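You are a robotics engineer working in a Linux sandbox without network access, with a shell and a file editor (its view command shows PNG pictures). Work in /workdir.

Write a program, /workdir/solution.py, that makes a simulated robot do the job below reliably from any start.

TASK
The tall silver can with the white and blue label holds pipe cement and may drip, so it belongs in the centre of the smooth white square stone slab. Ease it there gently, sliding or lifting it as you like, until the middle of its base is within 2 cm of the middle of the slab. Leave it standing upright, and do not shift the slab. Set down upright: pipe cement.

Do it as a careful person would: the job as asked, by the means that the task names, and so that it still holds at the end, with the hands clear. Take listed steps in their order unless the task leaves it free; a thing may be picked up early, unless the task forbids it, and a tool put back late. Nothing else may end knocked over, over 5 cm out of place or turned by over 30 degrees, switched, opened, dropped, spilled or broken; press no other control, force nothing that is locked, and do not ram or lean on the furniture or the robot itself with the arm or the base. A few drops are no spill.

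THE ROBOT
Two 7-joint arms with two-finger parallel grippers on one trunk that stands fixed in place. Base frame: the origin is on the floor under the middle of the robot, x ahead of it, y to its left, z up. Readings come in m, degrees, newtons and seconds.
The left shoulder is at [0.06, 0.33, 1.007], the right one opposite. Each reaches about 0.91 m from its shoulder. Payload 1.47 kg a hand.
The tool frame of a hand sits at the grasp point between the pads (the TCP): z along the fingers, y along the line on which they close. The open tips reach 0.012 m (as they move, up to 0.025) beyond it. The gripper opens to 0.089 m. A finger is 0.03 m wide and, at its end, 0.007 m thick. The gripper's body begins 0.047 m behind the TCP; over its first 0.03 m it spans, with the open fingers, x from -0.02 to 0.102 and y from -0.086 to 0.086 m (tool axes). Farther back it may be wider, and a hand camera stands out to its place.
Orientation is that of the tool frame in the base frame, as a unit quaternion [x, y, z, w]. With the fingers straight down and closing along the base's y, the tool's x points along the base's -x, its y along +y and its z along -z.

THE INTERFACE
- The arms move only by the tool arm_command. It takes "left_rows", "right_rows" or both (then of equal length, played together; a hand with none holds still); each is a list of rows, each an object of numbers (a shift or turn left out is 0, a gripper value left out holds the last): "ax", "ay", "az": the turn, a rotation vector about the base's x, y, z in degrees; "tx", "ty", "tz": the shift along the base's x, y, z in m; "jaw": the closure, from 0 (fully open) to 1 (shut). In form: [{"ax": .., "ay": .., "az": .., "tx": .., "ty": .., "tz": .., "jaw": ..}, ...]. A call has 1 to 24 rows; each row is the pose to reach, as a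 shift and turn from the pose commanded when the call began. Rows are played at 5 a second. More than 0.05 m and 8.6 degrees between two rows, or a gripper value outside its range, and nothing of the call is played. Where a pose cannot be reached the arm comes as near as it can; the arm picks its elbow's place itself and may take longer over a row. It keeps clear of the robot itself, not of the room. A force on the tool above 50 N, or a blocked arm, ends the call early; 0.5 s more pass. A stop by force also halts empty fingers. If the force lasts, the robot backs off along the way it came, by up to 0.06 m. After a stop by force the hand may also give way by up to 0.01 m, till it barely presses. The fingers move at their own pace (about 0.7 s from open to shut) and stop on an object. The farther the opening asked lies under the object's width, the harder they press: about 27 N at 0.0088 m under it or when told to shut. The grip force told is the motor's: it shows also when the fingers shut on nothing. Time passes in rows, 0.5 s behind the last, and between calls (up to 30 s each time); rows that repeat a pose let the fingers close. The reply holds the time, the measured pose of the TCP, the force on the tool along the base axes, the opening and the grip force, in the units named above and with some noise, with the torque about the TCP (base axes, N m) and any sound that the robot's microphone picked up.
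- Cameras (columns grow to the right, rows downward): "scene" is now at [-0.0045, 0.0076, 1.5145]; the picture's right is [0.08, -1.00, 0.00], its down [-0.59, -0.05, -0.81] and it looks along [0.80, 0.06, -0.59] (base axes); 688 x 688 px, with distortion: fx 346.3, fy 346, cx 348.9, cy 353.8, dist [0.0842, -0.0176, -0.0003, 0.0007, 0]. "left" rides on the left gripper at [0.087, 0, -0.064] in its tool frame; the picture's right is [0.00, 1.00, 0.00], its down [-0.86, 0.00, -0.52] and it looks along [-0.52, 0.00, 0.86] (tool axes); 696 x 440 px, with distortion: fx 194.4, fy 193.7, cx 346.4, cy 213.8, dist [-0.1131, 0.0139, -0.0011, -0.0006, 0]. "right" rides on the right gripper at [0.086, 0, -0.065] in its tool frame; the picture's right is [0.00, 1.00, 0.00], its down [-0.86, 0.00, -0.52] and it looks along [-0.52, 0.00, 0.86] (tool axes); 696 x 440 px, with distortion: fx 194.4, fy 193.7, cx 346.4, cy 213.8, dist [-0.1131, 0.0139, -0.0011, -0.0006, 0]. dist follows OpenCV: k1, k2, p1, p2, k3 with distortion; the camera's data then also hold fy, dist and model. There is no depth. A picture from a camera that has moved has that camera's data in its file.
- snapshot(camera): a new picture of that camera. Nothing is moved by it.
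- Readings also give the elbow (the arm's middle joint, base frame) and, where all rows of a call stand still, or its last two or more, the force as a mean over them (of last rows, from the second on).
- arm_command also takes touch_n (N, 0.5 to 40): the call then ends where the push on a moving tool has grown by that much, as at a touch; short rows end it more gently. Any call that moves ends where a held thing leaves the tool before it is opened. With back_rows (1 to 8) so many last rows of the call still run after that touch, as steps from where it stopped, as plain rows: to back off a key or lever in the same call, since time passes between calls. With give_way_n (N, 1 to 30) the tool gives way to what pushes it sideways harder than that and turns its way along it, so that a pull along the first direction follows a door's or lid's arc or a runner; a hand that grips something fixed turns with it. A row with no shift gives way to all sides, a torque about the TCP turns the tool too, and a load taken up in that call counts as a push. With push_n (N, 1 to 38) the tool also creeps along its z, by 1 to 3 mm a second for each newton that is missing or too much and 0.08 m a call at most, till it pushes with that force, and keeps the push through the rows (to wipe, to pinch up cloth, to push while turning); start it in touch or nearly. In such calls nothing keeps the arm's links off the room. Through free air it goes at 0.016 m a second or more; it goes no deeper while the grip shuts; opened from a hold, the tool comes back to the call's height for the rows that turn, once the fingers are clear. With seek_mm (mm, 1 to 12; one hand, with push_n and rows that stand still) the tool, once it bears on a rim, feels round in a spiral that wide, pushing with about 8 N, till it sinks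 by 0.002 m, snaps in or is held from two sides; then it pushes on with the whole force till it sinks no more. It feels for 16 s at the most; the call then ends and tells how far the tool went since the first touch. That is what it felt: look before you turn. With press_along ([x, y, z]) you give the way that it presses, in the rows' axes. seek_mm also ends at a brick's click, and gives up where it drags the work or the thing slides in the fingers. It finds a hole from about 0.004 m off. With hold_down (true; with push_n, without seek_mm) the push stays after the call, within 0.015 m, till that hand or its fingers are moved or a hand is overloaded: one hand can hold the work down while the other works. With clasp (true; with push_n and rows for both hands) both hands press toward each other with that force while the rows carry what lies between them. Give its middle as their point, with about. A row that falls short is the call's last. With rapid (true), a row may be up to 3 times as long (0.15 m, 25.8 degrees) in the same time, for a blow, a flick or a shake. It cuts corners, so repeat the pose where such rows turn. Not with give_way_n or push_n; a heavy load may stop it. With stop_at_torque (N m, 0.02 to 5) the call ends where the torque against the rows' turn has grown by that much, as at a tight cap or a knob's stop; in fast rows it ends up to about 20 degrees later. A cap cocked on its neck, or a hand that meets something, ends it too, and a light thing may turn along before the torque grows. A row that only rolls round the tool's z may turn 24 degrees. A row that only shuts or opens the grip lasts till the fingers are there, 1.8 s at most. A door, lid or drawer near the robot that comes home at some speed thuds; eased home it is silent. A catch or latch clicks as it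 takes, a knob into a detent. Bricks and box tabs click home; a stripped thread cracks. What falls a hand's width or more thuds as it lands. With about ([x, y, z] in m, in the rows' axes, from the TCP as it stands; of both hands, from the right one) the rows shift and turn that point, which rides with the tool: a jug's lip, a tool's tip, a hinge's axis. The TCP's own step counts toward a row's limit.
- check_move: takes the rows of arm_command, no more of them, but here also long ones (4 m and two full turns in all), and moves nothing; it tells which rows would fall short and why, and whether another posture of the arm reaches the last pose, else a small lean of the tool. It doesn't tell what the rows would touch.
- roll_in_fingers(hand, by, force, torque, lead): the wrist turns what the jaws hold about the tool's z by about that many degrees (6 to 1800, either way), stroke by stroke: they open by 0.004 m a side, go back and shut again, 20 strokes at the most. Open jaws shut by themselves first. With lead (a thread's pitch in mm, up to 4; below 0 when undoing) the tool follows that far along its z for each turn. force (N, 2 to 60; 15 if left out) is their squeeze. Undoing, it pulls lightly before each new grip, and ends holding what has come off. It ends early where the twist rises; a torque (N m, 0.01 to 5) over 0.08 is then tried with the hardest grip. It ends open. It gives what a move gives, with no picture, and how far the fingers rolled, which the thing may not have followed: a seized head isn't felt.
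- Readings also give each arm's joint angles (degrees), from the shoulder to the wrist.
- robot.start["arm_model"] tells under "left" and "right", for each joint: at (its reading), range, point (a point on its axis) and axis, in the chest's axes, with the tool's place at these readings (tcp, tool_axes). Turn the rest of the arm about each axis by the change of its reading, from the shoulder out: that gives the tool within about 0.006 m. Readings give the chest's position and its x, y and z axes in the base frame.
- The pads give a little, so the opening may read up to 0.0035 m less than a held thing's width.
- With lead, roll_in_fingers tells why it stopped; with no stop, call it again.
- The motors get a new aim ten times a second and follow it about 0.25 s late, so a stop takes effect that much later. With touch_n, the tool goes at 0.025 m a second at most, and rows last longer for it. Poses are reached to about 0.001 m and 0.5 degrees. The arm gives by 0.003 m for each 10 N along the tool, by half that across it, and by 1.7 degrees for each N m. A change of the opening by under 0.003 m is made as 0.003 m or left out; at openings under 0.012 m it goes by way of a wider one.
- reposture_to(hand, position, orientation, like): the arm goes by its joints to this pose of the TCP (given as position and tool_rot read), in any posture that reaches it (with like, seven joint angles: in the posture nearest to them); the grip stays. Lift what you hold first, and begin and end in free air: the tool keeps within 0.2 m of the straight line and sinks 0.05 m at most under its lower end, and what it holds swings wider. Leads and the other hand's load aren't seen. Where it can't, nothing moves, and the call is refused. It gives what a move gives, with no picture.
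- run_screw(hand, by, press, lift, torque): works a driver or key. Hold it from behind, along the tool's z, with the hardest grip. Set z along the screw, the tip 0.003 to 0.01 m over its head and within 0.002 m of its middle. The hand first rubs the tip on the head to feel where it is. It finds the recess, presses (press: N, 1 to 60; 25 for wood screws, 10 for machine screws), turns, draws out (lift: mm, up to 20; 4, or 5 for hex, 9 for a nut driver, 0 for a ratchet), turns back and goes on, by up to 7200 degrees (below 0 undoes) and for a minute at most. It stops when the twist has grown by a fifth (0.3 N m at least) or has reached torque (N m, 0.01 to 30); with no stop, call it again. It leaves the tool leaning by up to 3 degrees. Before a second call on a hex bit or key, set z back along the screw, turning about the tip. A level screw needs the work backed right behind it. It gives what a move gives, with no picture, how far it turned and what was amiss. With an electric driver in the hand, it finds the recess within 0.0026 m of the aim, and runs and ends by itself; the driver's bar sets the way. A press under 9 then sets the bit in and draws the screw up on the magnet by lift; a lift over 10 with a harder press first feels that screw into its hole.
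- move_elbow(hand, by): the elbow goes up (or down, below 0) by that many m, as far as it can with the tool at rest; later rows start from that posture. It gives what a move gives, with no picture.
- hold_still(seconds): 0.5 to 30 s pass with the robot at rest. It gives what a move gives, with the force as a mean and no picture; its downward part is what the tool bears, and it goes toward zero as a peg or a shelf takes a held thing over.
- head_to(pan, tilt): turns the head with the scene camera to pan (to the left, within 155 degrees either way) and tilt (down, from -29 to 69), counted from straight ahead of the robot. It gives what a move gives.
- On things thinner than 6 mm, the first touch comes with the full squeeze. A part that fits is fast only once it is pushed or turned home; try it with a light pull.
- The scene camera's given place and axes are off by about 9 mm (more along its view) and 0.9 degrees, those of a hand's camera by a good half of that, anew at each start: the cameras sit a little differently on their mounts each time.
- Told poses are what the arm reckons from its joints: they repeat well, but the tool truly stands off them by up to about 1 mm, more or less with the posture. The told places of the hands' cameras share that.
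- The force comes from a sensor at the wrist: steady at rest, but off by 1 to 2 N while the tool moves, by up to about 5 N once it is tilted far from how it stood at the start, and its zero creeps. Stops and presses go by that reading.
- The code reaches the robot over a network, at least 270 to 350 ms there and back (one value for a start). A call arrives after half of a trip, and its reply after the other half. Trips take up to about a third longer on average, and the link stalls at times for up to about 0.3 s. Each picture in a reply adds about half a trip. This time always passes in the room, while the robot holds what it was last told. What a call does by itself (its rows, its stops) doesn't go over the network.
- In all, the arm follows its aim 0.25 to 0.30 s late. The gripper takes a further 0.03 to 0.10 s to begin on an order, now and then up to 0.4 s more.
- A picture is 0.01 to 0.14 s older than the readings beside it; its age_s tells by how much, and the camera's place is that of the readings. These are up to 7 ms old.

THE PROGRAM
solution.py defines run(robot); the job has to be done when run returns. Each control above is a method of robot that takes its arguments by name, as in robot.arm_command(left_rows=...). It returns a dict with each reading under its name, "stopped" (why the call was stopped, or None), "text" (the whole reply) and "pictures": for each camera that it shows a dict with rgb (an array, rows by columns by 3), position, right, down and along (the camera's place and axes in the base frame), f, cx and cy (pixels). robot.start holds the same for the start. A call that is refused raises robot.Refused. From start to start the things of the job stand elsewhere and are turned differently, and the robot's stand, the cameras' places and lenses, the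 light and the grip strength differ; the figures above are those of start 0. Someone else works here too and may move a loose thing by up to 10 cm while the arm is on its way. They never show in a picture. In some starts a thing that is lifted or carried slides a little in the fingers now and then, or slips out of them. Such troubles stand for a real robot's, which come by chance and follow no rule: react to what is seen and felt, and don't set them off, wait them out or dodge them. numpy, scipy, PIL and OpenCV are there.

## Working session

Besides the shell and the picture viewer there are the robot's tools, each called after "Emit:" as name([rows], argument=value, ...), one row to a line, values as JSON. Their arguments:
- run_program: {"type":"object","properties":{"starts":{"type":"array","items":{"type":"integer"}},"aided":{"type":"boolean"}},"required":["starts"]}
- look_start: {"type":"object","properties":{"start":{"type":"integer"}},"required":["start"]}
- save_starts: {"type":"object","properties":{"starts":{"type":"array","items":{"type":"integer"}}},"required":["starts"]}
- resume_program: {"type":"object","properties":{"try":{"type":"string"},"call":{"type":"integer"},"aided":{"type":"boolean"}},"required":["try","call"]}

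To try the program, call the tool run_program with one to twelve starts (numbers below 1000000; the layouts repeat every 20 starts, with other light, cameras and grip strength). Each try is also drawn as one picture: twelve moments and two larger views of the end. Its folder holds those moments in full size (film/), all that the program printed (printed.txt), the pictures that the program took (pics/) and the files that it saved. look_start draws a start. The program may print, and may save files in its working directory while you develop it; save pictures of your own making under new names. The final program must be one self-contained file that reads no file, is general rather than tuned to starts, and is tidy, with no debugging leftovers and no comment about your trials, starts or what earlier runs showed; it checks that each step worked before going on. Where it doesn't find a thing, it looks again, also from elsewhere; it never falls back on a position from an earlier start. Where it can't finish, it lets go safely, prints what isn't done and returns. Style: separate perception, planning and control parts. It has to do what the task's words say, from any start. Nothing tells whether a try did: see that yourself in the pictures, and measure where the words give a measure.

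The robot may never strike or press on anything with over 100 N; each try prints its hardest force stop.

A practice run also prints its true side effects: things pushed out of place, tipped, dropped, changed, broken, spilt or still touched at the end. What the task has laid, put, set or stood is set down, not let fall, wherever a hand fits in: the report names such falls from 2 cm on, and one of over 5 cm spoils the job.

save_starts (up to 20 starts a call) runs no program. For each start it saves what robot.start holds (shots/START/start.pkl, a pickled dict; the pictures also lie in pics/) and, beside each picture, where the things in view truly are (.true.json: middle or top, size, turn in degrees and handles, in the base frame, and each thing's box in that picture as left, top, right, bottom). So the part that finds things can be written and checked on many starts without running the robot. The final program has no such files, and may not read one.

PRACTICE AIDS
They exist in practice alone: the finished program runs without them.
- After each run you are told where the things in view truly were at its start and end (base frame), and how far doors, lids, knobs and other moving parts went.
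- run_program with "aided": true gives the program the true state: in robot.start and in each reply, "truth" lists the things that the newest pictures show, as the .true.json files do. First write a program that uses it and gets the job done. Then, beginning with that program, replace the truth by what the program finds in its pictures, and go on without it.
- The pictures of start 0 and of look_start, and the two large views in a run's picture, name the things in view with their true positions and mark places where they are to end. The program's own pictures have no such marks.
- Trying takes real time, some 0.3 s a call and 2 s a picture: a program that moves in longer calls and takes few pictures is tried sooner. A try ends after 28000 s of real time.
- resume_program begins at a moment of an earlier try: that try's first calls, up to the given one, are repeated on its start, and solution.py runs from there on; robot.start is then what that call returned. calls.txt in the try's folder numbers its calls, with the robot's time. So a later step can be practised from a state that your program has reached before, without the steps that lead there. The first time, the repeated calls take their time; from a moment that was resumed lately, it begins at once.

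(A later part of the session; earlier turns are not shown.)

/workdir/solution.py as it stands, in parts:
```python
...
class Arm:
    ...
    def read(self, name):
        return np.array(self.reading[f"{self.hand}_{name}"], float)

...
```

```bash
cd /workdir; sed -n 330,711p solution.py; python3 -m pyflakes solution.py 2>&1 | head; awk 'length>96' solution.py | wc -l
```

```text
    along = np.linspace(-0.94, 0.94, 25)

    def outline(fit):       # its last figure takes up the camera's error in range
        return segments(*slab_sides(view, fit[:3], along, fit[3]))

    best, best_score = None, 0
    for guess in slab_guesses(view, white, area_round(can, 0.24), 3):
        reach = 0.016 * view.pixels_per_metre([*guess[:2], SLAB_TOP])
        fit, on_edge, in_view = fit_outline(view, view.rgb[..., 2], 1, outline, np.r_[guess, 0],
                                            reach, stiffness=np.array([0, 0, 0, 300]))
        per_direction = on_edge.reshape(2, 2, -1).sum((0, 2))
        score = on_edge.sum() - 2.5 * (in_view & ~on_edge).sum()
        if (score > best_score and per_direction.min() >= 8 and abs(fit[3]) < 0.008
                and has_white_face(view, white, fit[:3])):
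            best, best_score = Slab(fit[:2], fit[2]), score
    return best


def find_layout(view, area):
    """The can within the area and the slab by it, or None."""
    can = find_can(view, area, SLAB_TOP)
    if can is None:
        return None
    slab = find_slab(view, can)
    if slab is None:
        return None
    if slab.bears(can):
        return Layout(can, SLAB_TOP, slab)
    can = find_can(view, area_round(can, 0.04), BENCH_TOP)
    return None if can is None else Layout(can, BENCH_TOP, slab)


# --------------------------------------------------------------------------------------
# Planning
# --------------------------------------------------------------------------------------

SIDES = {"left": 1, "right": -1}
SHOULDER_X, SHOULDER_Y = 0.06, 0.33
EASY_REACH = 0.68           # from the shoulder, the arm neither folded nor stretched
WORK_POSTURE = [10, -40, 15, 135, 20, 35, -15]      # elbow up, wrist far from its limits
GRIP_PITCH = 15.0           # keeps the wrist well above the bench
GRIP_HEIGHT = 0.145         # above the can's foot, so that it hangs straight
GRIP_GAP = 0.006            # the TCP stays this short of the axis, the palm off the lid
HOVER = 0.095               # above the grip height, the whole hand clears the can
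LOOK_PITCH = 40.0           # the hand camera sees the slab beyond the fingertips
STANDOFF = 0.10             # from the axis, with the fingertips well clear of the can
APPROACH = (                # each step's gap, and by how much a new sighting may differ
    (STANDOFF, 0.015), (0.06, 0.015), (GRIP_GAP, 0.005))
CLEARANCE = 0.010           # between the carried can and the slab
CARRY_STEP = 0.025          # the load is felt after each such step


@dataclass
class Pose:
    """A TCP position with the fingers' heading and downward pitch; the jaws close level."""
    position: np.ndarray
    heading: float
    pitch: float

    @property
    def ahead(self):
        return np.array([np.cos(np.radians(self.heading)), np.sin(np.radians(self.heading))])

    @property
    def rotation(self):
        return Rotation.from_euler("ZYZ", [self.heading, 90 + self.pitch, 180], degrees=True)

    def moved(self, ahead=0.0, up=0.0):
        return replace(self, position=self.position + [*(ahead * self.ahead), up])

    def at_height(self, z):
        return self.moved(up=z - self.position[2])

    def way_to(self, other, step, turn_step=np.inf):
        """Evenly spaced poses from here (left out) to the other one."""
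        start, end = (np.r_[p.position, p.heading, p.pitch] for p in (self, other))
        change = end - start
        count = max(np.linalg.norm(change[:3]) / step, np.linalg.norm(change[3:]) / turn_step, 1)
        return [Pose(row[:3], *row[3:])
                for row in np.linspace(start, end, int(np.ceil(count)) + 1)[1:]]


def shoulder(hand):
    return np.array([SHOULDER_X, SIDES[hand] * SHOULDER_Y])


def parked(hand, pose):
    """This pose shifted up and to the side, out of the head camera's way."""
    return replace(pose, position=np.array([0.33, SIDES[hand] * 0.37, 1.22]))


def overlooking(hand):
    """A pose from which the hand camera sees the near part of the bench."""
    return Pose(np.array([0.36, SIDES[hand] * 0.15, 1.20]), -SIDES[hand] * 20.0, LOOK_PITCH)


class Plan:
    """The poses in which one hand, pointing away from its shoulder, moves the can."""

    def __init__(self, hand, layout):
        away = layout.can - shoulder(hand)
        self.axis = Pose(np.r_[layout.can, layout.foot + GRIP_HEIGHT],
                         np.degrees(np.arctan2(away[1], away[0])), GRIP_PITCH)
        to_middle = layout.slab.middle - layout.can
        self.grip = self.before_can(GRIP_GAP)
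        self.lifted = self.grip.moved(up=SLAB_TOP - layout.foot + CLEARANCE)
        self.over_goal = replace(self.lifted, position=self.lifted.position + [*to_middle, 0])
        self.hover = self.before_can(STANDOFF).moved(up=HOVER)
        back = max(0.20 - to_middle @ self.axis.ahead, 0.15)
        self.lookout = replace(self.before_can(back).moved(up=HOVER), pitch=LOOK_PITCH)
        self.entry = self.lookout.moved(up=0.10)    # high enough for the arm to swing round
        self.strain = max(abs(np.linalg.norm(xy - shoulder(hand)) - EASY_REACH)
                          for xy in (layout.can, layout.slab.middle))

    def before_can(self, gap):
        return self.axis.moved(ahead=-gap)

    @property
    def route(self):
        return [self.lookout, self.hover, self.before_can(STANDOFF), self.grip, self.over_goal,
                self.over_goal.moved(ahead=GRIP_GAP - STANDOFF, up=-CLEARANCE)]


# --------------------------------------------------------------------------------------
# Control
# --------------------------------------------------------------------------------------

ROW_TIME, MAX_ROWS, TURN_STEP = 0.2, 24, 7.5
FREE_SPEED, NEAR_SPEED, CARRY_SPEED, LIFT_SPEED = 0.15, 0.05, 0.025, 0.0125
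POSE_TOLERANCE = 0.008
LOOSE_TOLERANCE = 0.04      # for poses that are well clear of the can
TOUCH_FORCE = 3.5
MIN_LOAD = 2.5              # with less than this on the hand, the can is not hanging in it
GOAL_TOLERANCE = 0.010      # half of what is allowed, the rest is for errors of measurement
MAX_ROUNDS = 12
HEAD_VIEWS = ((0, 42), (25, 42), (-25, 42))


class Arm:
    """One arm with its gripper and camera, and its latest readings."""

    def __init__(self, robot, hand):
        self.robot, self.hand, self.reading = robot, hand, robot.start
        self.setbacks = 0       # how often it could not see or reach the job
        self.mount_error = None
        self.calibrate(View(robot.start["pictures"][hand]))

    def read(self, name):
        return np.array(self.reading[f"{self.hand}_{name}"], float)

    @property
    def rotation(self):
        return Rotation.from_quat(self.read("tool_rot"))

    @property
    def pose(self):
        x, y, z = self.rotation.as_matrix().T
        heading, pitch = np.degrees(np.arctan2([y[0], -z[2]], [-y[1], x[2]]))
        return Pose(self.read("position"), heading, pitch)

    @property
    def upward_force(self):
        return self.read("wrist_force")[2]

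    def rows(self, poses):
        tcp, back = self.read("position"), self.rotation.inv()
        values = [np.r_[pose.position - tcp, (pose.rotation * back).as_rotvec(degrees=True)]
                  for pose in poses]
        return [dict(zip(("tx", "ty", "tz", "ax", "ay", "az"), row.tolist())) for row in values]

    def command(self, rows, **options):
        self.reading = self.robot.arm_command(**{f"{self.hand}_rows": rows}, **options)
        return self.reading["stopped"] is None

    def reaches(self, route):
        reply = self.robot.check_move(**{f"{self.hand}_rows": self.rows(route)})
        return "every row is in reach" in reply["text"]

    def is_at(self, target, tolerance=POSE_TOLERANCE):
        return np.linalg.norm(self.read("position") - target.position) < tolerance

    def swing_to(self, target):
        """Go by the joints to the target, into the working posture; tells whether it did."""
        try:
            self.reading = self.robot.reposture_to(
                hand=self.hand, position=target.position.tolist(),
                orientation=target.rotation.as_quat().tolist(), like=WORK_POSTURE)
        except self.robot.Refused:
            return False
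        return self.is_at(target)

    def try_move(self, target, speed, tolerance=POSE_TOLERANCE, **options):
        """Go straight to the target; tells whether the hand got there unhindered."""
        way = self.pose.way_to(target, speed * ROW_TIME, TURN_STEP)
        for first in range(0, len(way), MAX_ROWS):
            if not self.command(self.rows(way[first:first + MAX_ROWS]), **options):
                return False
        return self.is_at(target, tolerance)

    def move(self, target, speed=FREE_SPEED, tolerance=LOOSE_TOLERANCE):
        if not self.try_move(target, speed, tolerance):
            reason = self.reading["stopped"] or "it fell short"
            raise Unfinished(f"the {self.hand} arm did not get through free air ({reason})")

    def feel_to(self, target, speed=CARRY_SPEED):
        return self.try_move(target, speed, touch_n=TOUCH_FORCE)

    def set_jaw(self, closure):
        self.command([{"jaw": closure}] * 3)
        return float(self.read("opening"))

    def park(self):
        self.move(parked(self.hand, self.pose))

    def calibrate(self, view):
        error = find_mount_error(view, self.read("position"), self.rotation)
        if error is not None:
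            self.mount_error = error

    def look(self, fingers_clear=False):
        """The hand camera's view with the gripper masked; None while its place is unknown."""
        self.reading = self.robot.hold_still(seconds=0.5)
        view = take_view(self.robot, self.hand)
        if fingers_clear:
            self.calibrate(view)
        if self.mount_error is None:
            return None
        view = view.corrected(self.mount_error)
        return view.without(gripper_silhouette(view, self.read("position"), self.rotation))


def take_view(robot, camera):
    return View(robot.snapshot(camera=camera)["pictures"][camera])


def overviews(robot, arms):
    """Views of the whole bench, taken as they are asked for: by the head, then by each hand."""
    for arm in arms:
        arm.park()
    yield take_view(robot, "scene")
    for pan, tilt in HEAD_VIEWS:
        robot.head_to(pan=pan, tilt=tilt)
        yield take_view(robot, "scene")
    for arm in arms:
        view = arm.look(fingers_clear=True) if arm.swing_to(overlooking(arm.hand)) else None
        arm.park()
        if view is not None:
            yield view


def survey(robot, arms):
    """Find the layout anywhere on the bench."""
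    for view in overviews(robot, arms):
        layout = find_layout(view, WORK_AREA)
        if layout is not None:
            return layout
    raise Unfinished("no camera finds an upright can by the slab")


def bring_arm(arms, layout):
    """Bring the arm over the bench that has failed least and reaches the job most easily."""
    plans = {arm: Plan(arm.hand, layout) for arm in arms}
    for arm in sorted(arms, key=lambda arm: (arm.setbacks, plans[arm].strain)):
        if arm.swing_to(plans[arm].entry) and arm.reaches(plans[arm].route):
            return arm
        arm.park()
    raise Unfinished("neither arm reaches both the can and the slab's middle")


def measure(arm, layout):
    """The layout as the hand camera sees it now, from one of two places, or None."""
    lookout = Plan(arm.hand, layout).lookout
    for pose in (lookout, replace(lookout.moved(ahead=-0.03, up=0.06), pitch=LOOK_PITCH + 10)):
        arm.move(pose)
        view = arm.look(fingers_clear=True)
        seen = view and find_layout(view, area_round(layout.can, 0.2))
        if seen:
            return seen
    return None


def close_in(arm, layout):
    """Bring the open fingers round the can, aiming anew on the way.

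    Returns the plan for the can as last seen, or None if it has moved or was touched.
    """
    plan = Plan(arm.hand, layout)
    arm.move(plan.hover)
    for gap, leeway in APPROACH:
        can = find_can(arm.look(), area_round(layout.can, 0.04), layout.foot)
        if can is None or np.linalg.norm(can - layout.can) > leeway:
            return None
        layout = replace(layout, can=can)
        plan = Plan(arm.hand, layout)
        if not arm.feel_to(plan.before_can(gap)):
            return None
    return plan if lid_is_at(arm.look(), layout.can, layout.foot) else None


def set_down(arm, plan, unloaded):
    """Lower the can until its support shares the weight, and open the fingers."""
    landed = min(arm.upward_force + 1.0, unloaded - MIN_LOAD)
    for _ in range(3):
        if arm.upward_force > landed:
            break
        arm.feel_to(arm.pose.at_height(plan.grip.position[2] - 0.005), LIFT_SPEED)
    if not any(arm.set_jaw(0.0) > 2 * CAN_RADIUS + 0.005 for _ in range(3)):
        raise Unfinished("the fingers do not open")


def carry(arm, plan):
    """Grip the can and take it toward the goal for as long as it hangs in the fingers.

    However that ends, the can is set down and let go.
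    """
    unloaded = arm.upward_force
    try:
        if abs(arm.set_jaw(1.0) - 2 * CAN_RADIUS) > 0.005:
            print("The fingers did not close on the can; looking again.")
            return
        free = arm.try_move(plan.lifted, LIFT_SPEED)
        for pose in plan.lifted.way_to(plan.over_goal, CARRY_STEP):
            if not free or unloaded - arm.upward_force < MIN_LOAD:
                print("The can does not hang free in the fingers; looking again.")
                return
            free = arm.feel_to(pose)
    finally:
        set_down(arm, plan, unloaded)


def draw_back(arm, can):
    """Take the open hand straight back from the can, then up above it."""
    here = arm.pose
    gap = (can - here.position[:2]) @ here.ahead
    clear = here.moved(ahead=min(gap - STANDOFF, 0))
    arm.move(clear, NEAR_SPEED, POSE_TOLERANCE)
    arm.move(clear.at_height(SLAB_TOP + GRIP_HEIGHT + HOVER))


def shift_can(arm, layout):
    """Have one go at moving the can; returns the layout that is expected afterwards."""
    can = layout.can
    plan = close_in(arm, layout)
    if plan is None:
        print("The can is not where it was seen; looking again.")
    else:
        carry(arm, plan)
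        can = arm.pose.moved(ahead=GRIP_GAP).position[:2]
    draw_back(arm, can)
    return Layout(can, SLAB_TOP if layout.slab.bears(can) else BENCH_TOP, layout.slab)


def centre_can(robot):
    """Move the can until it is seen upright in the middle; returns how far off it is."""
    arms = [Arm(robot, hand) for hand in SIDES]
    arm = expected = None
    for rounds_left in reversed(range(MAX_ROUNDS)):
        if expected is None:
            expected = survey(robot, arms)
            arm = bring_arm(arms, expected)
        seen = measure(arm, expected)
        if seen is not None and seen.miss < GOAL_TOLERANCE:
            return seen.miss
        if seen is None or not arm.reaches(Plan(arm.hand, seen).route):
            arm.setbacks += 1
            expected = None
        elif rounds_left == 0:
            raise Unfinished(f"it still stands {seen.miss * 1000:.0f} mm from there")
        elif np.linalg.norm(seen.can - expected.can) > 0.04:
            expected = seen     # far from where it was expected: look from the proper place
        else:
            expected = shift_can(arm, seen)
    raise Unfinished("neither hand can both see and reach it")


def run(robot):
    try:
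        miss = centre_can(robot)
    except (Unfinished, robot.Refused) as reason:
        print(f"Not done: the can is not known to be in the slab's middle, as {reason}.")
    else:
        print(f"Done: the can stands upright {miss * 1000:.0f} mm from the slab's middle.")
python3.13: No module named pyflakes
1
```

```bash
cd /workdir; awk 'length>96 {print FILENAME": "FNR": "length}' solution.py; python3 - <<'E'
import ast,re
src=open('solution.py').read()
t=ast.parse(src)
names=set()
for n in ast.walk(t):
    if isinstance(n,(ast.FunctionDef,ast.ClassDef)): names.add(n.name)
for n in t.body:
    if isinstance(n,ast.Assign):
        for x in ast.walk(n.targets[0]):
            if isinstance(x,ast.Name): names.add(x.id)
    if isinstance(n,(ast.Import,ast.ImportFrom)):
        for a in n.names: names.add(a.asname or a.name)
for k in sorted(names):
    if len(re.findall(r'\b'+k+r'\b',src))<2: print('unused',k)
print('open(' in src, 'pickle' in src, 'truth' in src)
E
```

```text
solution.py: 407: 97
False False False
```

Emit:
run_program(starts=[200,201,202,203,204,205,206,207,208,209])

```text
start 200: the program ran to its end; ended at 95 s after 55 calls; force stops 0; side effects: none; picture: runs/018_start200/film.png
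truly, at the start (base frame, m): pipe cement can middle [0.627, 0.092, 0.959], turned 88.0 degrees; quartz sample middle [0.684, 0.015, 0.866], turned 88.0 degrees
truly, at the end (base frame, m): pipe cement can middle [0.685, 0.016, 0.959], turned 87.0 degrees; quartz sample middle [0.684, 0.015, 0.866], turned 88.0 degrees; laser level switch middle [0.87, -0.109, 0.975], turned to -25.0 degrees (shut -25.0, open 25.0); laser level middle [0.87, -0.092, 0.91], turned 0.0 degrees
truly, parts that move: laser level switch turns from -25 (shut) to 25 (open) degrees: -25 at the start, -25 to -25 on the way, -25 at the end
The can does not hang free in the fingers; looking again.
Done: the can stands upright 0 mm from the slab's middle.

start 201: the program ran to its end; ended at 132 s after 77 calls; force stops 0; side effects: none; picture: runs/018_start201/film.png
truly, at the start (base frame, m): pipe cement can middle [0.492, -0.019, 0.959], turned 90.0 degrees; quartz sample middle [0.553, -0.093, 0.866], turned 90.0 degrees
truly, at the end (base frame, m): pipe cement can middle [0.556, -0.093, 0.959], turned 90.0 degrees; quartz sample middle [0.553, -0.093, 0.866], turned 90.0 degrees
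truly, parts that move: laser level switch turns from -25 (shut) to 25 (open) degrees: -25 at the start, -25 to -25 on the way, -25 at the end
The can does not hang free in the fingers; looking again.
The can does not hang free in the fingers; looking again.
Done: the can stands upright 1 mm from the slab's middle.

start 202: the program ran to its end; ended at 58 s after 34 calls; force stops 0; side effects: none; picture: runs/018_start202/film.png
truly, at the start (base frame, m): pipe cement can middle [0.562, 0.056, 0.959], turned -136.0 degrees; quartz sample middle [0.574, 0.151, 0.866], turned -136.0 degrees
truly, at the end (base frame, m): pipe cement can middle [0.573, 0.151, 0.959], turned -136.0 degrees; quartz sample middle [0.574, 0.151, 0.866], turned -136.0 degrees
truly, parts that move: laser level switch turns from -25 (shut) to 25 (open) degrees: -25 at the start, -25 to -25 on the way, -25 at the end
Done: the can stands upright 2 mm from the slab's middle.

start 203: the program ran to its end; ended at 59 s after 34 calls; force stops 0; side effects: none; picture: runs/018_start203/film.png
truly, at the start (base frame, m): pipe cement can middle [0.551, 0.161, 0.959], turned 153.0 degrees; quartz sample middle [0.645, 0.18, 0.866], turned 153.0 degrees
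truly, at the end (base frame, m): pipe cement can middle [0.644, 0.184, 0.959], turned 153.0 degrees; quartz sample middle [0.645, 0.18, 0.866], turned 153.0 degrees
truly, parts that move: laser level switch turns from -25 (shut) to 25 (open) degrees: -25 at the start, -25 to -25 on the way, -25 at the end
Done: the can stands upright 2 mm from the slab's middle.

start 204: the program ran to its end; ended at 58 s after 34 calls; force stops 0; side effects: none; picture: runs/018_start204/film.png
truly, at the start (base frame, m): pipe cement can middle [0.638, 0.064, 0.959], turned 16.0 degrees; quartz sample middle [0.583, -0.015, 0.866], turned 16.0 degrees
truly, at the end (base frame, m): pipe cement can middle [0.584, -0.016, 0.959], turned 17.0 degrees; quartz sample middle [0.583, -0.015, 0.866], turned 16.0 degrees
truly, parts that move: laser level switch turns from -25 (shut) to 25 (open) degrees: -25 at the start, -25 to -25 on the way, -25 at the end
Done: the can stands upright 0 mm from the slab's middle.

start 205: the program ran to its end; ended at 62 s after 34 calls; force stops 0; side effects: none; picture: runs/018_start205/film.png
truly, at the start (base frame, m): pipe cement can middle [0.523, -0.156, 0.959], turned 102.0 degrees; quartz sample middle [0.598, -0.217, 0.866], turned 102.0 degrees
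truly, at the end (base frame, m): pipe cement can middle [0.597, -0.216, 0.959], turned 103.0 degrees; quartz sample middle [0.598, -0.217, 0.866], turned 102.0 degrees; laser level switch middle [0.82, -0.204, 0.975], turned to -25.0 degrees (shut -25.0, open 25.0); laser level middle [0.82, -0.187, 0.91], turned 0.0 degrees
truly, parts that move: laser level switch turns from -25 (shut) to 25 (open) degrees: -25 at the start, -25 to -25 on the way, -25 at the end
Done: the can stands upright 2 mm from the slab's middle.

start 206: the program ran to its end; ended at 96 s after 56 calls; force stops 0; side effects: none; picture: runs/018_start206/film.png
truly, at the start (base frame, m): pipe cement can middle [0.766, 0.009, 0.959], turned -62.0 degrees; quartz sample middle [0.678, 0.048, 0.866], turned -62.0 degrees
truly, at the end (base frame, m): pipe cement can middle [0.68, 0.048, 0.959], turned -60.0 degrees; quartz sample middle [0.678, 0.048, 0.866], turned -62.0 degrees
truly, parts that move: laser level switch turns from -25 (shut) to 25 (open) degrees: -25 at the start, -25 to -25 on the way, -25 at the end
The can does not hang free in the fingers; looking again.
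Done: the can stands upright 1 mm from the slab's middle.

start 207: the program ran to its end; ended at 58 s after 34 calls; force stops 0; side effects: none; picture: runs/018_start207/film.png
truly, at the start (base frame, m): pipe cement can middle [0.72, 0.332, 0.959], turned -14.0 degrees; quartz sample middle [0.633, 0.292, 0.866], turned -14.0 degrees
truly, at the end (base frame, m): pipe cement can middle [0.637, 0.293, 0.959], turned -14.0 degrees; quartz sample middle [0.633, 0.292, 0.866], turned -14.0 degrees
Done: the can stands upright 2 mm from the slab's middle.

start 208: the program ran to its end; ended at 61 s after 34 calls; force stops 0; side effects: none; picture: runs/018_start208/film.png
truly, at the start (base frame, m): pipe cement can middle [0.796, 0.059, 0.959], turned -26.0 degrees; quartz sample middle [0.702, 0.038, 0.866], turned -26.0 degrees
truly, at the end (base frame, m): pipe cement can middle [0.702, 0.039, 0.959], turned -27.0 degrees; quartz sample middle [0.702, 0.038, 0.866], turned -26.0 degrees
Done: the can stands upright 2 mm from the slab's middle.

start 209: the program ran to its end; ended at 61 s after 34 calls; force stops 0; side effects: none; picture: runs/018_start209/film.png
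truly, at the start (base frame, m): pipe cement can middle [0.633, -0.111, 0.959], turned -85.0 degrees; quartz sample middle [0.566, -0.042, 0.866], turned -85.0 degrees
truly, at the end (base frame, m): pipe cement can middle [0.564, -0.041, 0.959], turned -85.0 degrees; quartz sample middle [0.566, -0.042, 0.866], turned -85.0 degrees; drawer front middle [0.75, 0.22, 0.869], turned -90.0 degrees
truly, parts that move: laser level switch turns from -25 (shut) to 25 (open) degrees: -25 at the start, -25 to -25 on the way, -25 at the end
Done: the can stands upright 2 mm from the slab's middle.
```

View /workdir/runs/018_start201/film.png

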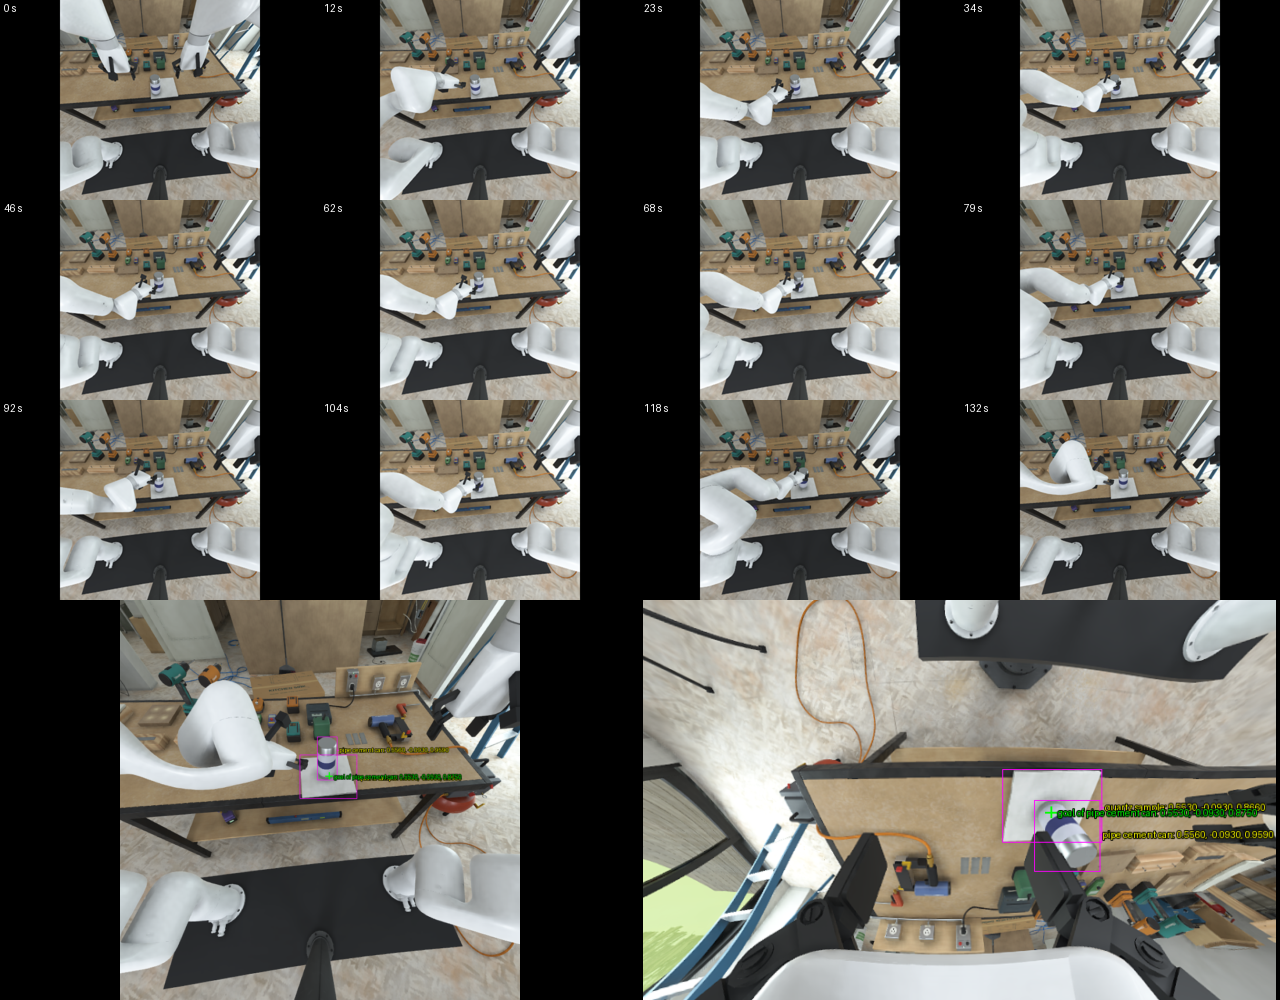

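```bash
cd /workdir; cat runs/018_start201/calls.txt | cut -c1-200; ls runs/018_start201 runs/018_start201/pics
```

```text
1 2.6 s arm_command
2 4.9 s arm_command
3 5.3 s snapshot
4 9.9 s reposture_to
5 10.3 s check_move
6 11.9 s arm_command
7 13.2 s hold_still
8 13.8 s snapshot
9 14.8 s check_move
10 16.4 s arm_command
11 17.8 s hold_still
12 18.1 s snapshot
13 23.2 s arm_command
14 24.5 s hold_still
15 24.8 s snapshot
16 27.5 s arm_command
17 28.9 s hold_still
18 29.2 s snapshot
19 32.5 s arm_command
20 33.8 s hold_still
21 34.1 s snapshot
22 35.9 s arm_command
23 37.7 s arm_command
24 39.6 s arm_command
25 41.5 s arm_command
26 43.1 s arm_command
27 46.0 s arm_command
28 47.5 s arm_command
29 49.2 s arm_command
30 50.5 s hold_still
31 50.8 s snapshot
32 51.9 s check_move
33 54.4 s arm_command
34 55.8 s hold_still
35 56.1 s snapshot
36 61.9 s arm_command
37 63.2 s hold_still
38 63.6 s snapshot
39 66.2 s arm_command
40 67.5 s hold_still
41 67.8 s snapshot
42 71.1 s arm_command
43 72.5 s hold_still
44 72.8 s snapshot
45 74.8 s arm_command
46 76.9 s arm_command
47 79.4 s arm_command
48 82.3 s arm_command
49 84.7 s arm_command
50 86.5 s arm_command
51 87.8 s hold_still
52 88.1 s snapshot
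53 89.0 s check_move
54 91.8 s arm_command
55 93.1 s hold_still
56 93.4 s snapshot
57 98.5 s arm_command
58 99.8 s hold_still
59 100.2 s snapshot
60 102.8 s arm_command
61 104.1 s hold_still
62 104.5 s snapshot
63 107.7 s arm_command
64 109.1 s hold_still
65 109.5 s snapshot
66 111.3 s arm_command
67 113.1 s arm_command
68 115.0 s arm_command
69 116.6 s arm_command
70 118.3 s arm_command
71 120.4 s arm_command
72 122.1 s arm_command
73 125.0 s arm_command
74 127.5 s arm_command
75 129.8 s arm_command
76 131.2 s hold_still
77 131.6 s snapshot
runs/018_start201:
calls.txt
film
film.png
pics
printed.txt
solution.py

runs/018_start201/pics:
000_left.json
000_left.png
000_right.json
000_right.png
000_scene.json
000_scene.png
003_scene.json
003_scene.png
009_left.json
009_left.png
014_left.json
014_left.png
018_left.json
018_left.png
022_left.json
022_left.png
025_left.json
025_left.png
038_left.json
038_left.png
043_left.json
043_left.png
047_left.json
047_left.png
051_left.json
051_left.png
054_left.json
054_left.png
065_left.json
065_left.png
070_left.json
070_left.png
074_left.json
074_left.png
078_left.json
078_left.png
081_left.json
081_left.png
096_left.json
096_left.png
```

Emit:
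run_program(starts=[210,211,212,213,214,215,216,217,218,219])

```text
start 210: the program ran to its end; ended at 56 s after 34 calls; force stops 0; side effects: none; picture: runs/019_start210/film.png
truly, at the start (base frame, m): pipe cement can middle [0.537, 0.081, 0.959], turned 98.0 degrees; quartz sample middle [0.607, 0.015, 0.866], turned 98.0 degrees
truly, at the end (base frame, m): pipe cement can middle [0.608, 0.017, 0.959], turned 98.0 degrees; quartz sample middle [0.607, 0.015, 0.866], turned 98.0 degrees; laser level switch middle [0.851, -0.067, 0.975], turned to -25.0 degrees (shut -25.0, open 25.0)
truly, parts that move: laser level switch turns from -25 (shut) to 25 (open) degrees: -25 at the start, -25 to -25 on the way, -25 at the end
Done: the can stands upright 2 mm from the slab's middle.

start 211: the program ran to its end; ended at 128 s after 77 calls; force stops 0; side effects: none; picture: runs/019_start211/film.png
truly, at the start (base frame, m): pipe cement can middle [0.508, -0.007, 0.959], turned 93.0 degrees; quartz sample middle [0.572, -0.079, 0.866], turned 93.0 degrees
truly, at the end (base frame, m): pipe cement can middle [0.573, -0.08, 0.959], turned 96.0 degrees; quartz sample middle [0.572, -0.079, 0.866], turned 93.0 degrees
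truly, parts that move: laser level switch turns from -25 (shut) to 25 (open) degrees: -25 at the start, -25 to -25 on the way, -25 at the end
The can does not hang free in the fingers; looking again.
The can does not hang free in the fingers; looking again.
Done: the can stands upright 0 mm from the slab's middle.

start 212: the program ran to its end; ended at 59 s after 34 calls; force stops 0; side effects: none; picture: runs/019_start212/film.png
truly, at the start (base frame, m): pipe cement can middle [0.703, 0.198, 0.959], turned -89.0 degrees; quartz sample middle [0.641, 0.272, 0.866], turned -89.0 degrees
truly, at the end (base frame, m): pipe cement can middle [0.643, 0.275, 0.959], turned -92.0 degrees; quartz sample middle [0.641, 0.272, 0.866], turned -89.0 degrees
truly, parts that move: wall cleat third screw slides from 0 (shut) to 16 (open) mm: 0 at the start, 0 to 0 on the way, 0 at the end
Done: the can stands upright 2 mm from the slab's middle.

start 213: the program ran to its end; ended at 95 s after 55 calls; force stops 0; side effects: none; picture: runs/019_start213/film.png
truly, at the start (base frame, m): pipe cement can middle [0.693, -0.022, 0.959], turned -89.0 degrees; quartz sample middle [0.631, 0.052, 0.866], turned -89.0 degrees
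truly, at the end (base frame, m): pipe cement can middle [0.629, 0.048, 0.959], turned -87.0 degrees; quartz sample middle [0.631, 0.052, 0.866], turned -89.0 degrees
truly, parts that move: laser level switch turns from -25 (shut) to 25 (open) degrees: -25 at the start, -25 to -25 on the way, -25 at the end
The can does not hang free in the fingers; looking again.
Done: the can stands upright 4 mm from the slab's middle.

start 214: the program ran to its end; ended at 58 s after 34 calls; force stops 0; side effects: none; picture: runs/019_start214/film.png
truly, at the start (base frame, m): pipe cement can middle [0.506, 0.098, 0.959], turned 166.0 degrees; quartz sample middle [0.593, 0.139, 0.866], turned 166.0 degrees
truly, at the end (base frame, m): pipe cement can middle [0.595, 0.14, 0.959], turned 166.0 degrees; quartz sample middle [0.593, 0.139, 0.866], turned 166.0 degrees
Done: the can stands upright 1 mm from the slab's middle.

start 215: the program ran to its end; ended at 58 s after 34 calls; force stops 0; side effects: none; picture: runs/019_start215/film.png
truly, at the start (base frame, m): pipe cement can middle [0.8, 0.076, 0.959], turned -29.0 degrees; quartz sample middle [0.705, 0.061, 0.866], turned -29.0 degrees
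truly, at the end (base frame, m): pipe cement can middle [0.709, 0.06, 0.959], turned -29.0 degrees; quartz sample middle [0.705, 0.061, 0.866], turned -29.0 degrees
Done: the can stands upright 2 mm from the slab's middle.

start 216: the program ran to its end; ended at 59 s after 34 calls; force stops 0; side effects: none; picture: runs/019_start216/film.png
truly, at the start (base frame, m): pipe cement can middle [0.685, 0.002, 0.959], turned 19.0 degrees; quartz sample middle [0.633, -0.079, 0.866], turned 19.0 degrees
truly, at the end (base frame, m): pipe cement can middle [0.633, -0.082, 0.959], turned 19.0 degrees; quartz sample middle [0.633, -0.079, 0.866], turned 19.0 degrees
truly, parts that move: laser level switch turns from -25 (shut) to 25 (open) degrees: -25 at the start, -25 to -25 on the way, -25 at the end
Done: the can stands upright 2 mm from the slab's middle.

start 217: the program ran to its end; ended at 130 s after 78 calls; force stops 0; side effects: none; picture: runs/019_start217/film.png
truly, at the start (base frame, m): pipe cement can middle [0.618, -0.022, 0.959], turned -117.0 degrees; quartz sample middle [0.598, 0.072, 0.866], turned -117.0 degrees
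truly, at the end (base frame, m): pipe cement can middle [0.597, 0.075, 0.959], turned -120.0 degrees; quartz sample middle [0.598, 0.072, 0.866], turned -117.0 degrees
truly, parts that move: laser level switch turns from -25 (shut) to 25 (open) degrees: -25 at the start, -25 to -25 on the way, -25 at the end
The can does not hang free in the fingers; looking again.
The can does not hang free in the fingers; looking again.
Done: the can stands upright 2 mm from the slab's middle.

start 218: the program ran to its end; ended at 62 s after 34 calls; force stops 0; side effects: none; picture: runs/019_start218/film.png
truly, at the start (base frame, m): pipe cement can middle [0.79, 0.227, 0.959], turned -43.0 degrees; quartz sample middle [0.694, 0.235, 0.866], turned -43.0 degrees
truly, at the end (base frame, m): pipe cement can middle [0.698, 0.234, 0.959], turned -43.0 degrees; quartz sample middle [0.694, 0.235, 0.866], turned -43.0 degrees
Done: the can stands upright 2 mm from the slab's middle.

start 219: the program ran to its end; ended at 130 s after 77 calls; force stops 0; side effects: none; picture: runs/019_start219/film.png
truly, at the start (base frame, m): pipe cement can middle [0.733, 0.319, 0.959], turned -9.0 degrees; quartz sample middle [0.65, 0.271, 0.866], turned -9.0 degrees
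truly, at the end (base frame, m): pipe cement can middle [0.651, 0.269, 0.959], turned -13.0 degrees; quartz sample middle [0.65, 0.271, 0.866], turned -9.0 degrees
truly, parts that move: wall cleat third screw slides from 0 (shut) to 16 (open) mm: 0 at the start, 0 to 0 on the way, 0 at the end; wall cleat second screw slides from 0 (shut) to 16 (open) mm: 0 at the start, 0 to 0 on the way, 0 at the end
The can does not hang free in the fingers; looking again.
The can does not hang free in the fingers; looking again.
Done: the can stands upright 0 mm from the slab's middle.
```

```bash
cd /workdir/dev && cp ../solution.py final_clean_v1.py && python3 mk.py dbg && cat cl.py && diff main.py ../solution.py | head -70
```

```text
import sys,pickle,numpy as np
np.set_printoptions(precision=4,suppress=True,linewidth=220)
log=pickle.load(open(f'/workdir/runs/{sys.argv[1]}/calls.pkl','rb'))
hand='left'
for i,(n,k,r) in enumerate(log,1):
    for h in('left','right'):
        if h+'_rows' in k or k.get('hand')==h: hand=h
    if n=='check_move': print(i,n,hand,len(k[hand+'_rows']),r['text'][:600].replace('\n',' | ')); continue
    if hand+'_position' not in r: print(i,n,k if n!='arm_command' else '',r['text'][:80].replace('\n',' ') if 'EXC' in r['text'] else ''); continue
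    rows=k.get(hand+'_rows',[]); o={a:b for a,b in k.items() if a in('touch_n',)}
    print(i,f"{r['time_s']:.1f}",n[:4],hand[0],len(rows),('jaw%g'%rows[0]['jaw'] if rows and 'jaw' in rows[0] else ''),o or '',np.array(r[hand+'_position']),'F',np.array(r[hand+'_wrist_force']).round(1),'T',np.array(r[hand+'_ft_torque']).round(2),'o',r[hand+'_opening'],'g',r[hand+'_grip_force'],r['stopped'] or '', ('J'+str(np.array(r[hand+'_joint angles']).round().astype(int)) if 'J' in sys.argv else ''), [l for l in r['text'].split('\n') if 'sound' in l.lower() or 'heard' in l.lower()] or '')
711a712,729
> 
> 
> _run = run
> class _Log:
>     def __init__(s, r): s.r=r; s.start=r.start; s.Refused=r.Refused; s.log=[]
>     def __getattr__(s, n):
>         f=getattr(s.r,n)
>         def g(**k):
>             try: out=f(**k)
>             except Exception as e:
>                 s.log.append((n,k,{'text':'EXC '+repr(e)})); raise
>             s.log.append((n,k,{a:b for a,b in out.items() if a!='pictures'})); return out
>         return g
> def run(robot):
>     import pickle
>     L=_Log(robot)
>     try: _run(L)
>     finally: pickle.dump(L.log,open('calls.pkl','wb'))
```

Emit:
run_program(starts=[200,201,206,211,213,217,219])

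```text
start 200: the program ran to its end; ended at 63 s after 34 calls; force stops 0; side effects: none; picture: runs/020_start200/film.png
truly, at the start (base frame, m): pipe cement can middle [0.627, 0.092, 0.959], turned 88.0 degrees; quartz sample middle [0.684, 0.015, 0.866], turned 88.0 degrees
truly, at the end (base frame, m): pipe cement can middle [0.686, 0.015, 0.959], turned 88.0 degrees; quartz sample middle [0.684, 0.015, 0.866], turned 88.0 degrees; laser level switch middle [0.87, -0.109, 0.975], turned to -25.0 degrees (shut -25.0, open 25.0); laser level middle [0.87, -0.092, 0.91], turned 0.0 degrees
truly, parts that move: laser level switch turns from -25 (shut) to 25 (open) degrees: -25 at the start, -25 to -25 on the way, -25 at the end
Done: the can stands upright 1 mm from the slab's middle.

start 201: the program ran to its end; ended at 58 s after 34 calls; force stops 0; side effects: none; picture: runs/020_start201/film.png
truly, at the start (base frame, m): pipe cement can middle [0.492, -0.019, 0.959], turned 90.0 degrees; quartz sample middle [0.553, -0.093, 0.866], turned 90.0 degrees
truly, at the end (base frame, m): pipe cement can middle [0.556, -0.093, 0.959], turned 91.0 degrees; quartz sample middle [0.553, -0.093, 0.866], turned 90.0 degrees
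truly, parts that move: laser level switch turns from -25 (shut) to 25 (open) degrees: -25 at the start, -25 to -25 on the way, -25 at the end
Done: the can stands upright 2 mm from the slab's middle.

start 206: the program ran to its end; ended at 55 s after 33 calls; force stops 0; side effects: none; picture: runs/020_start206/film.png
truly, at the start (base frame, m): pipe cement can middle [0.766, 0.009, 0.959], turned -62.0 degrees; quartz sample middle [0.678, 0.048, 0.866], turned -62.0 degrees
truly, at the end (base frame, m): pipe cement can middle [0.689, 0.045, 0.959], turned -63.0 degrees; quartz sample middle [0.678, 0.048, 0.866], turned -62.0 degrees
Done: the can stands upright 10 mm from the slab's middle.

start 211: the program ran to its end; ended at 94 s after 56 calls; force stops 0; side effects: none; picture: runs/020_start211/film.png
truly, at the start (base frame, m): pipe cement can middle [0.508, -0.007, 0.959], turned 93.0 degrees; quartz sample middle [0.572, -0.079, 0.866], turned 93.0 degrees
truly, at the end (base frame, m): pipe cement can middle [0.573, -0.079, 0.959], turned 95.0 degrees; quartz sample middle [0.572, -0.079, 0.866], turned 93.0 degrees
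truly, parts that move: laser level switch turns from -25 (shut) to 25 (open) degrees: -25 at the start, -25 to -25 on the way, -25 at the end
The can does not hang free in the fingers; looking again.
Done: the can stands upright 1 mm from the slab's middle.

start 213: the program ran to its end; ended at 58 s after 34 calls; force stops 0; side effects: none; picture: runs/020_start213/film.png
truly, at the start (base frame, m): pipe cement can middle [0.693, -0.022, 0.959], turned -89.0 degrees; quartz sample middle [0.631, 0.052, 0.866], turned -89.0 degrees
truly, at the end (base frame, m): pipe cement can middle [0.628, 0.049, 0.959], turned -88.0 degrees; quartz sample middle [0.631, 0.052, 0.866], turned -89.0 degrees
truly, parts that move: laser level switch turns from -25 (shut) to 25 (open) degrees: -25 at the start, -25 to -25 on the way, -25 at the end
Done: the can stands upright 4 mm from the slab's middle.

start 217: the program ran to its end; ended at 59 s after 34 calls; force stops 0; side effects: none; picture: runs/020_start217/film.png
truly, at the start (base frame, m): pipe cement can middle [0.618, -0.022, 0.959], turned -117.0 degrees; quartz sample middle [0.598, 0.072, 0.866], turned -117.0 degrees
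truly, at the end (base frame, m): pipe cement can middle [0.599, 0.074, 0.959], turned -116.0 degrees; quartz sample middle [0.598, 0.072, 0.866], turned -117.0 degrees
truly, parts that move: laser level switch turns from -25 (shut) to 25 (open) degrees: -25 at the start, -25 to -25 on the way, -25 at the end
Done: the can stands upright 0 mm from the slab's middle.

start 219: the program ran to its end; ended at 60 s after 34 calls; force stops 0; side effects: none; picture: runs/020_start219/film.png
truly, at the start (base frame, m): pipe cement can middle [0.733, 0.319, 0.959], turned -9.0 degrees; quartz sample middle [0.65, 0.271, 0.866], turned -9.0 degrees
truly, at the end (base frame, m): pipe cement can middle [0.651, 0.268, 0.959], turned -9.0 degrees; quartz sample middle [0.65, 0.271, 0.866], turned -9.0 degrees
truly, parts that move: wall cleat third screw slides from 0 (shut) to 16 (open) mm: 0 at the start, 0 to 0 on the way, 0 at the end
Done: the can stands upright 1 mm from the slab's middle.
```

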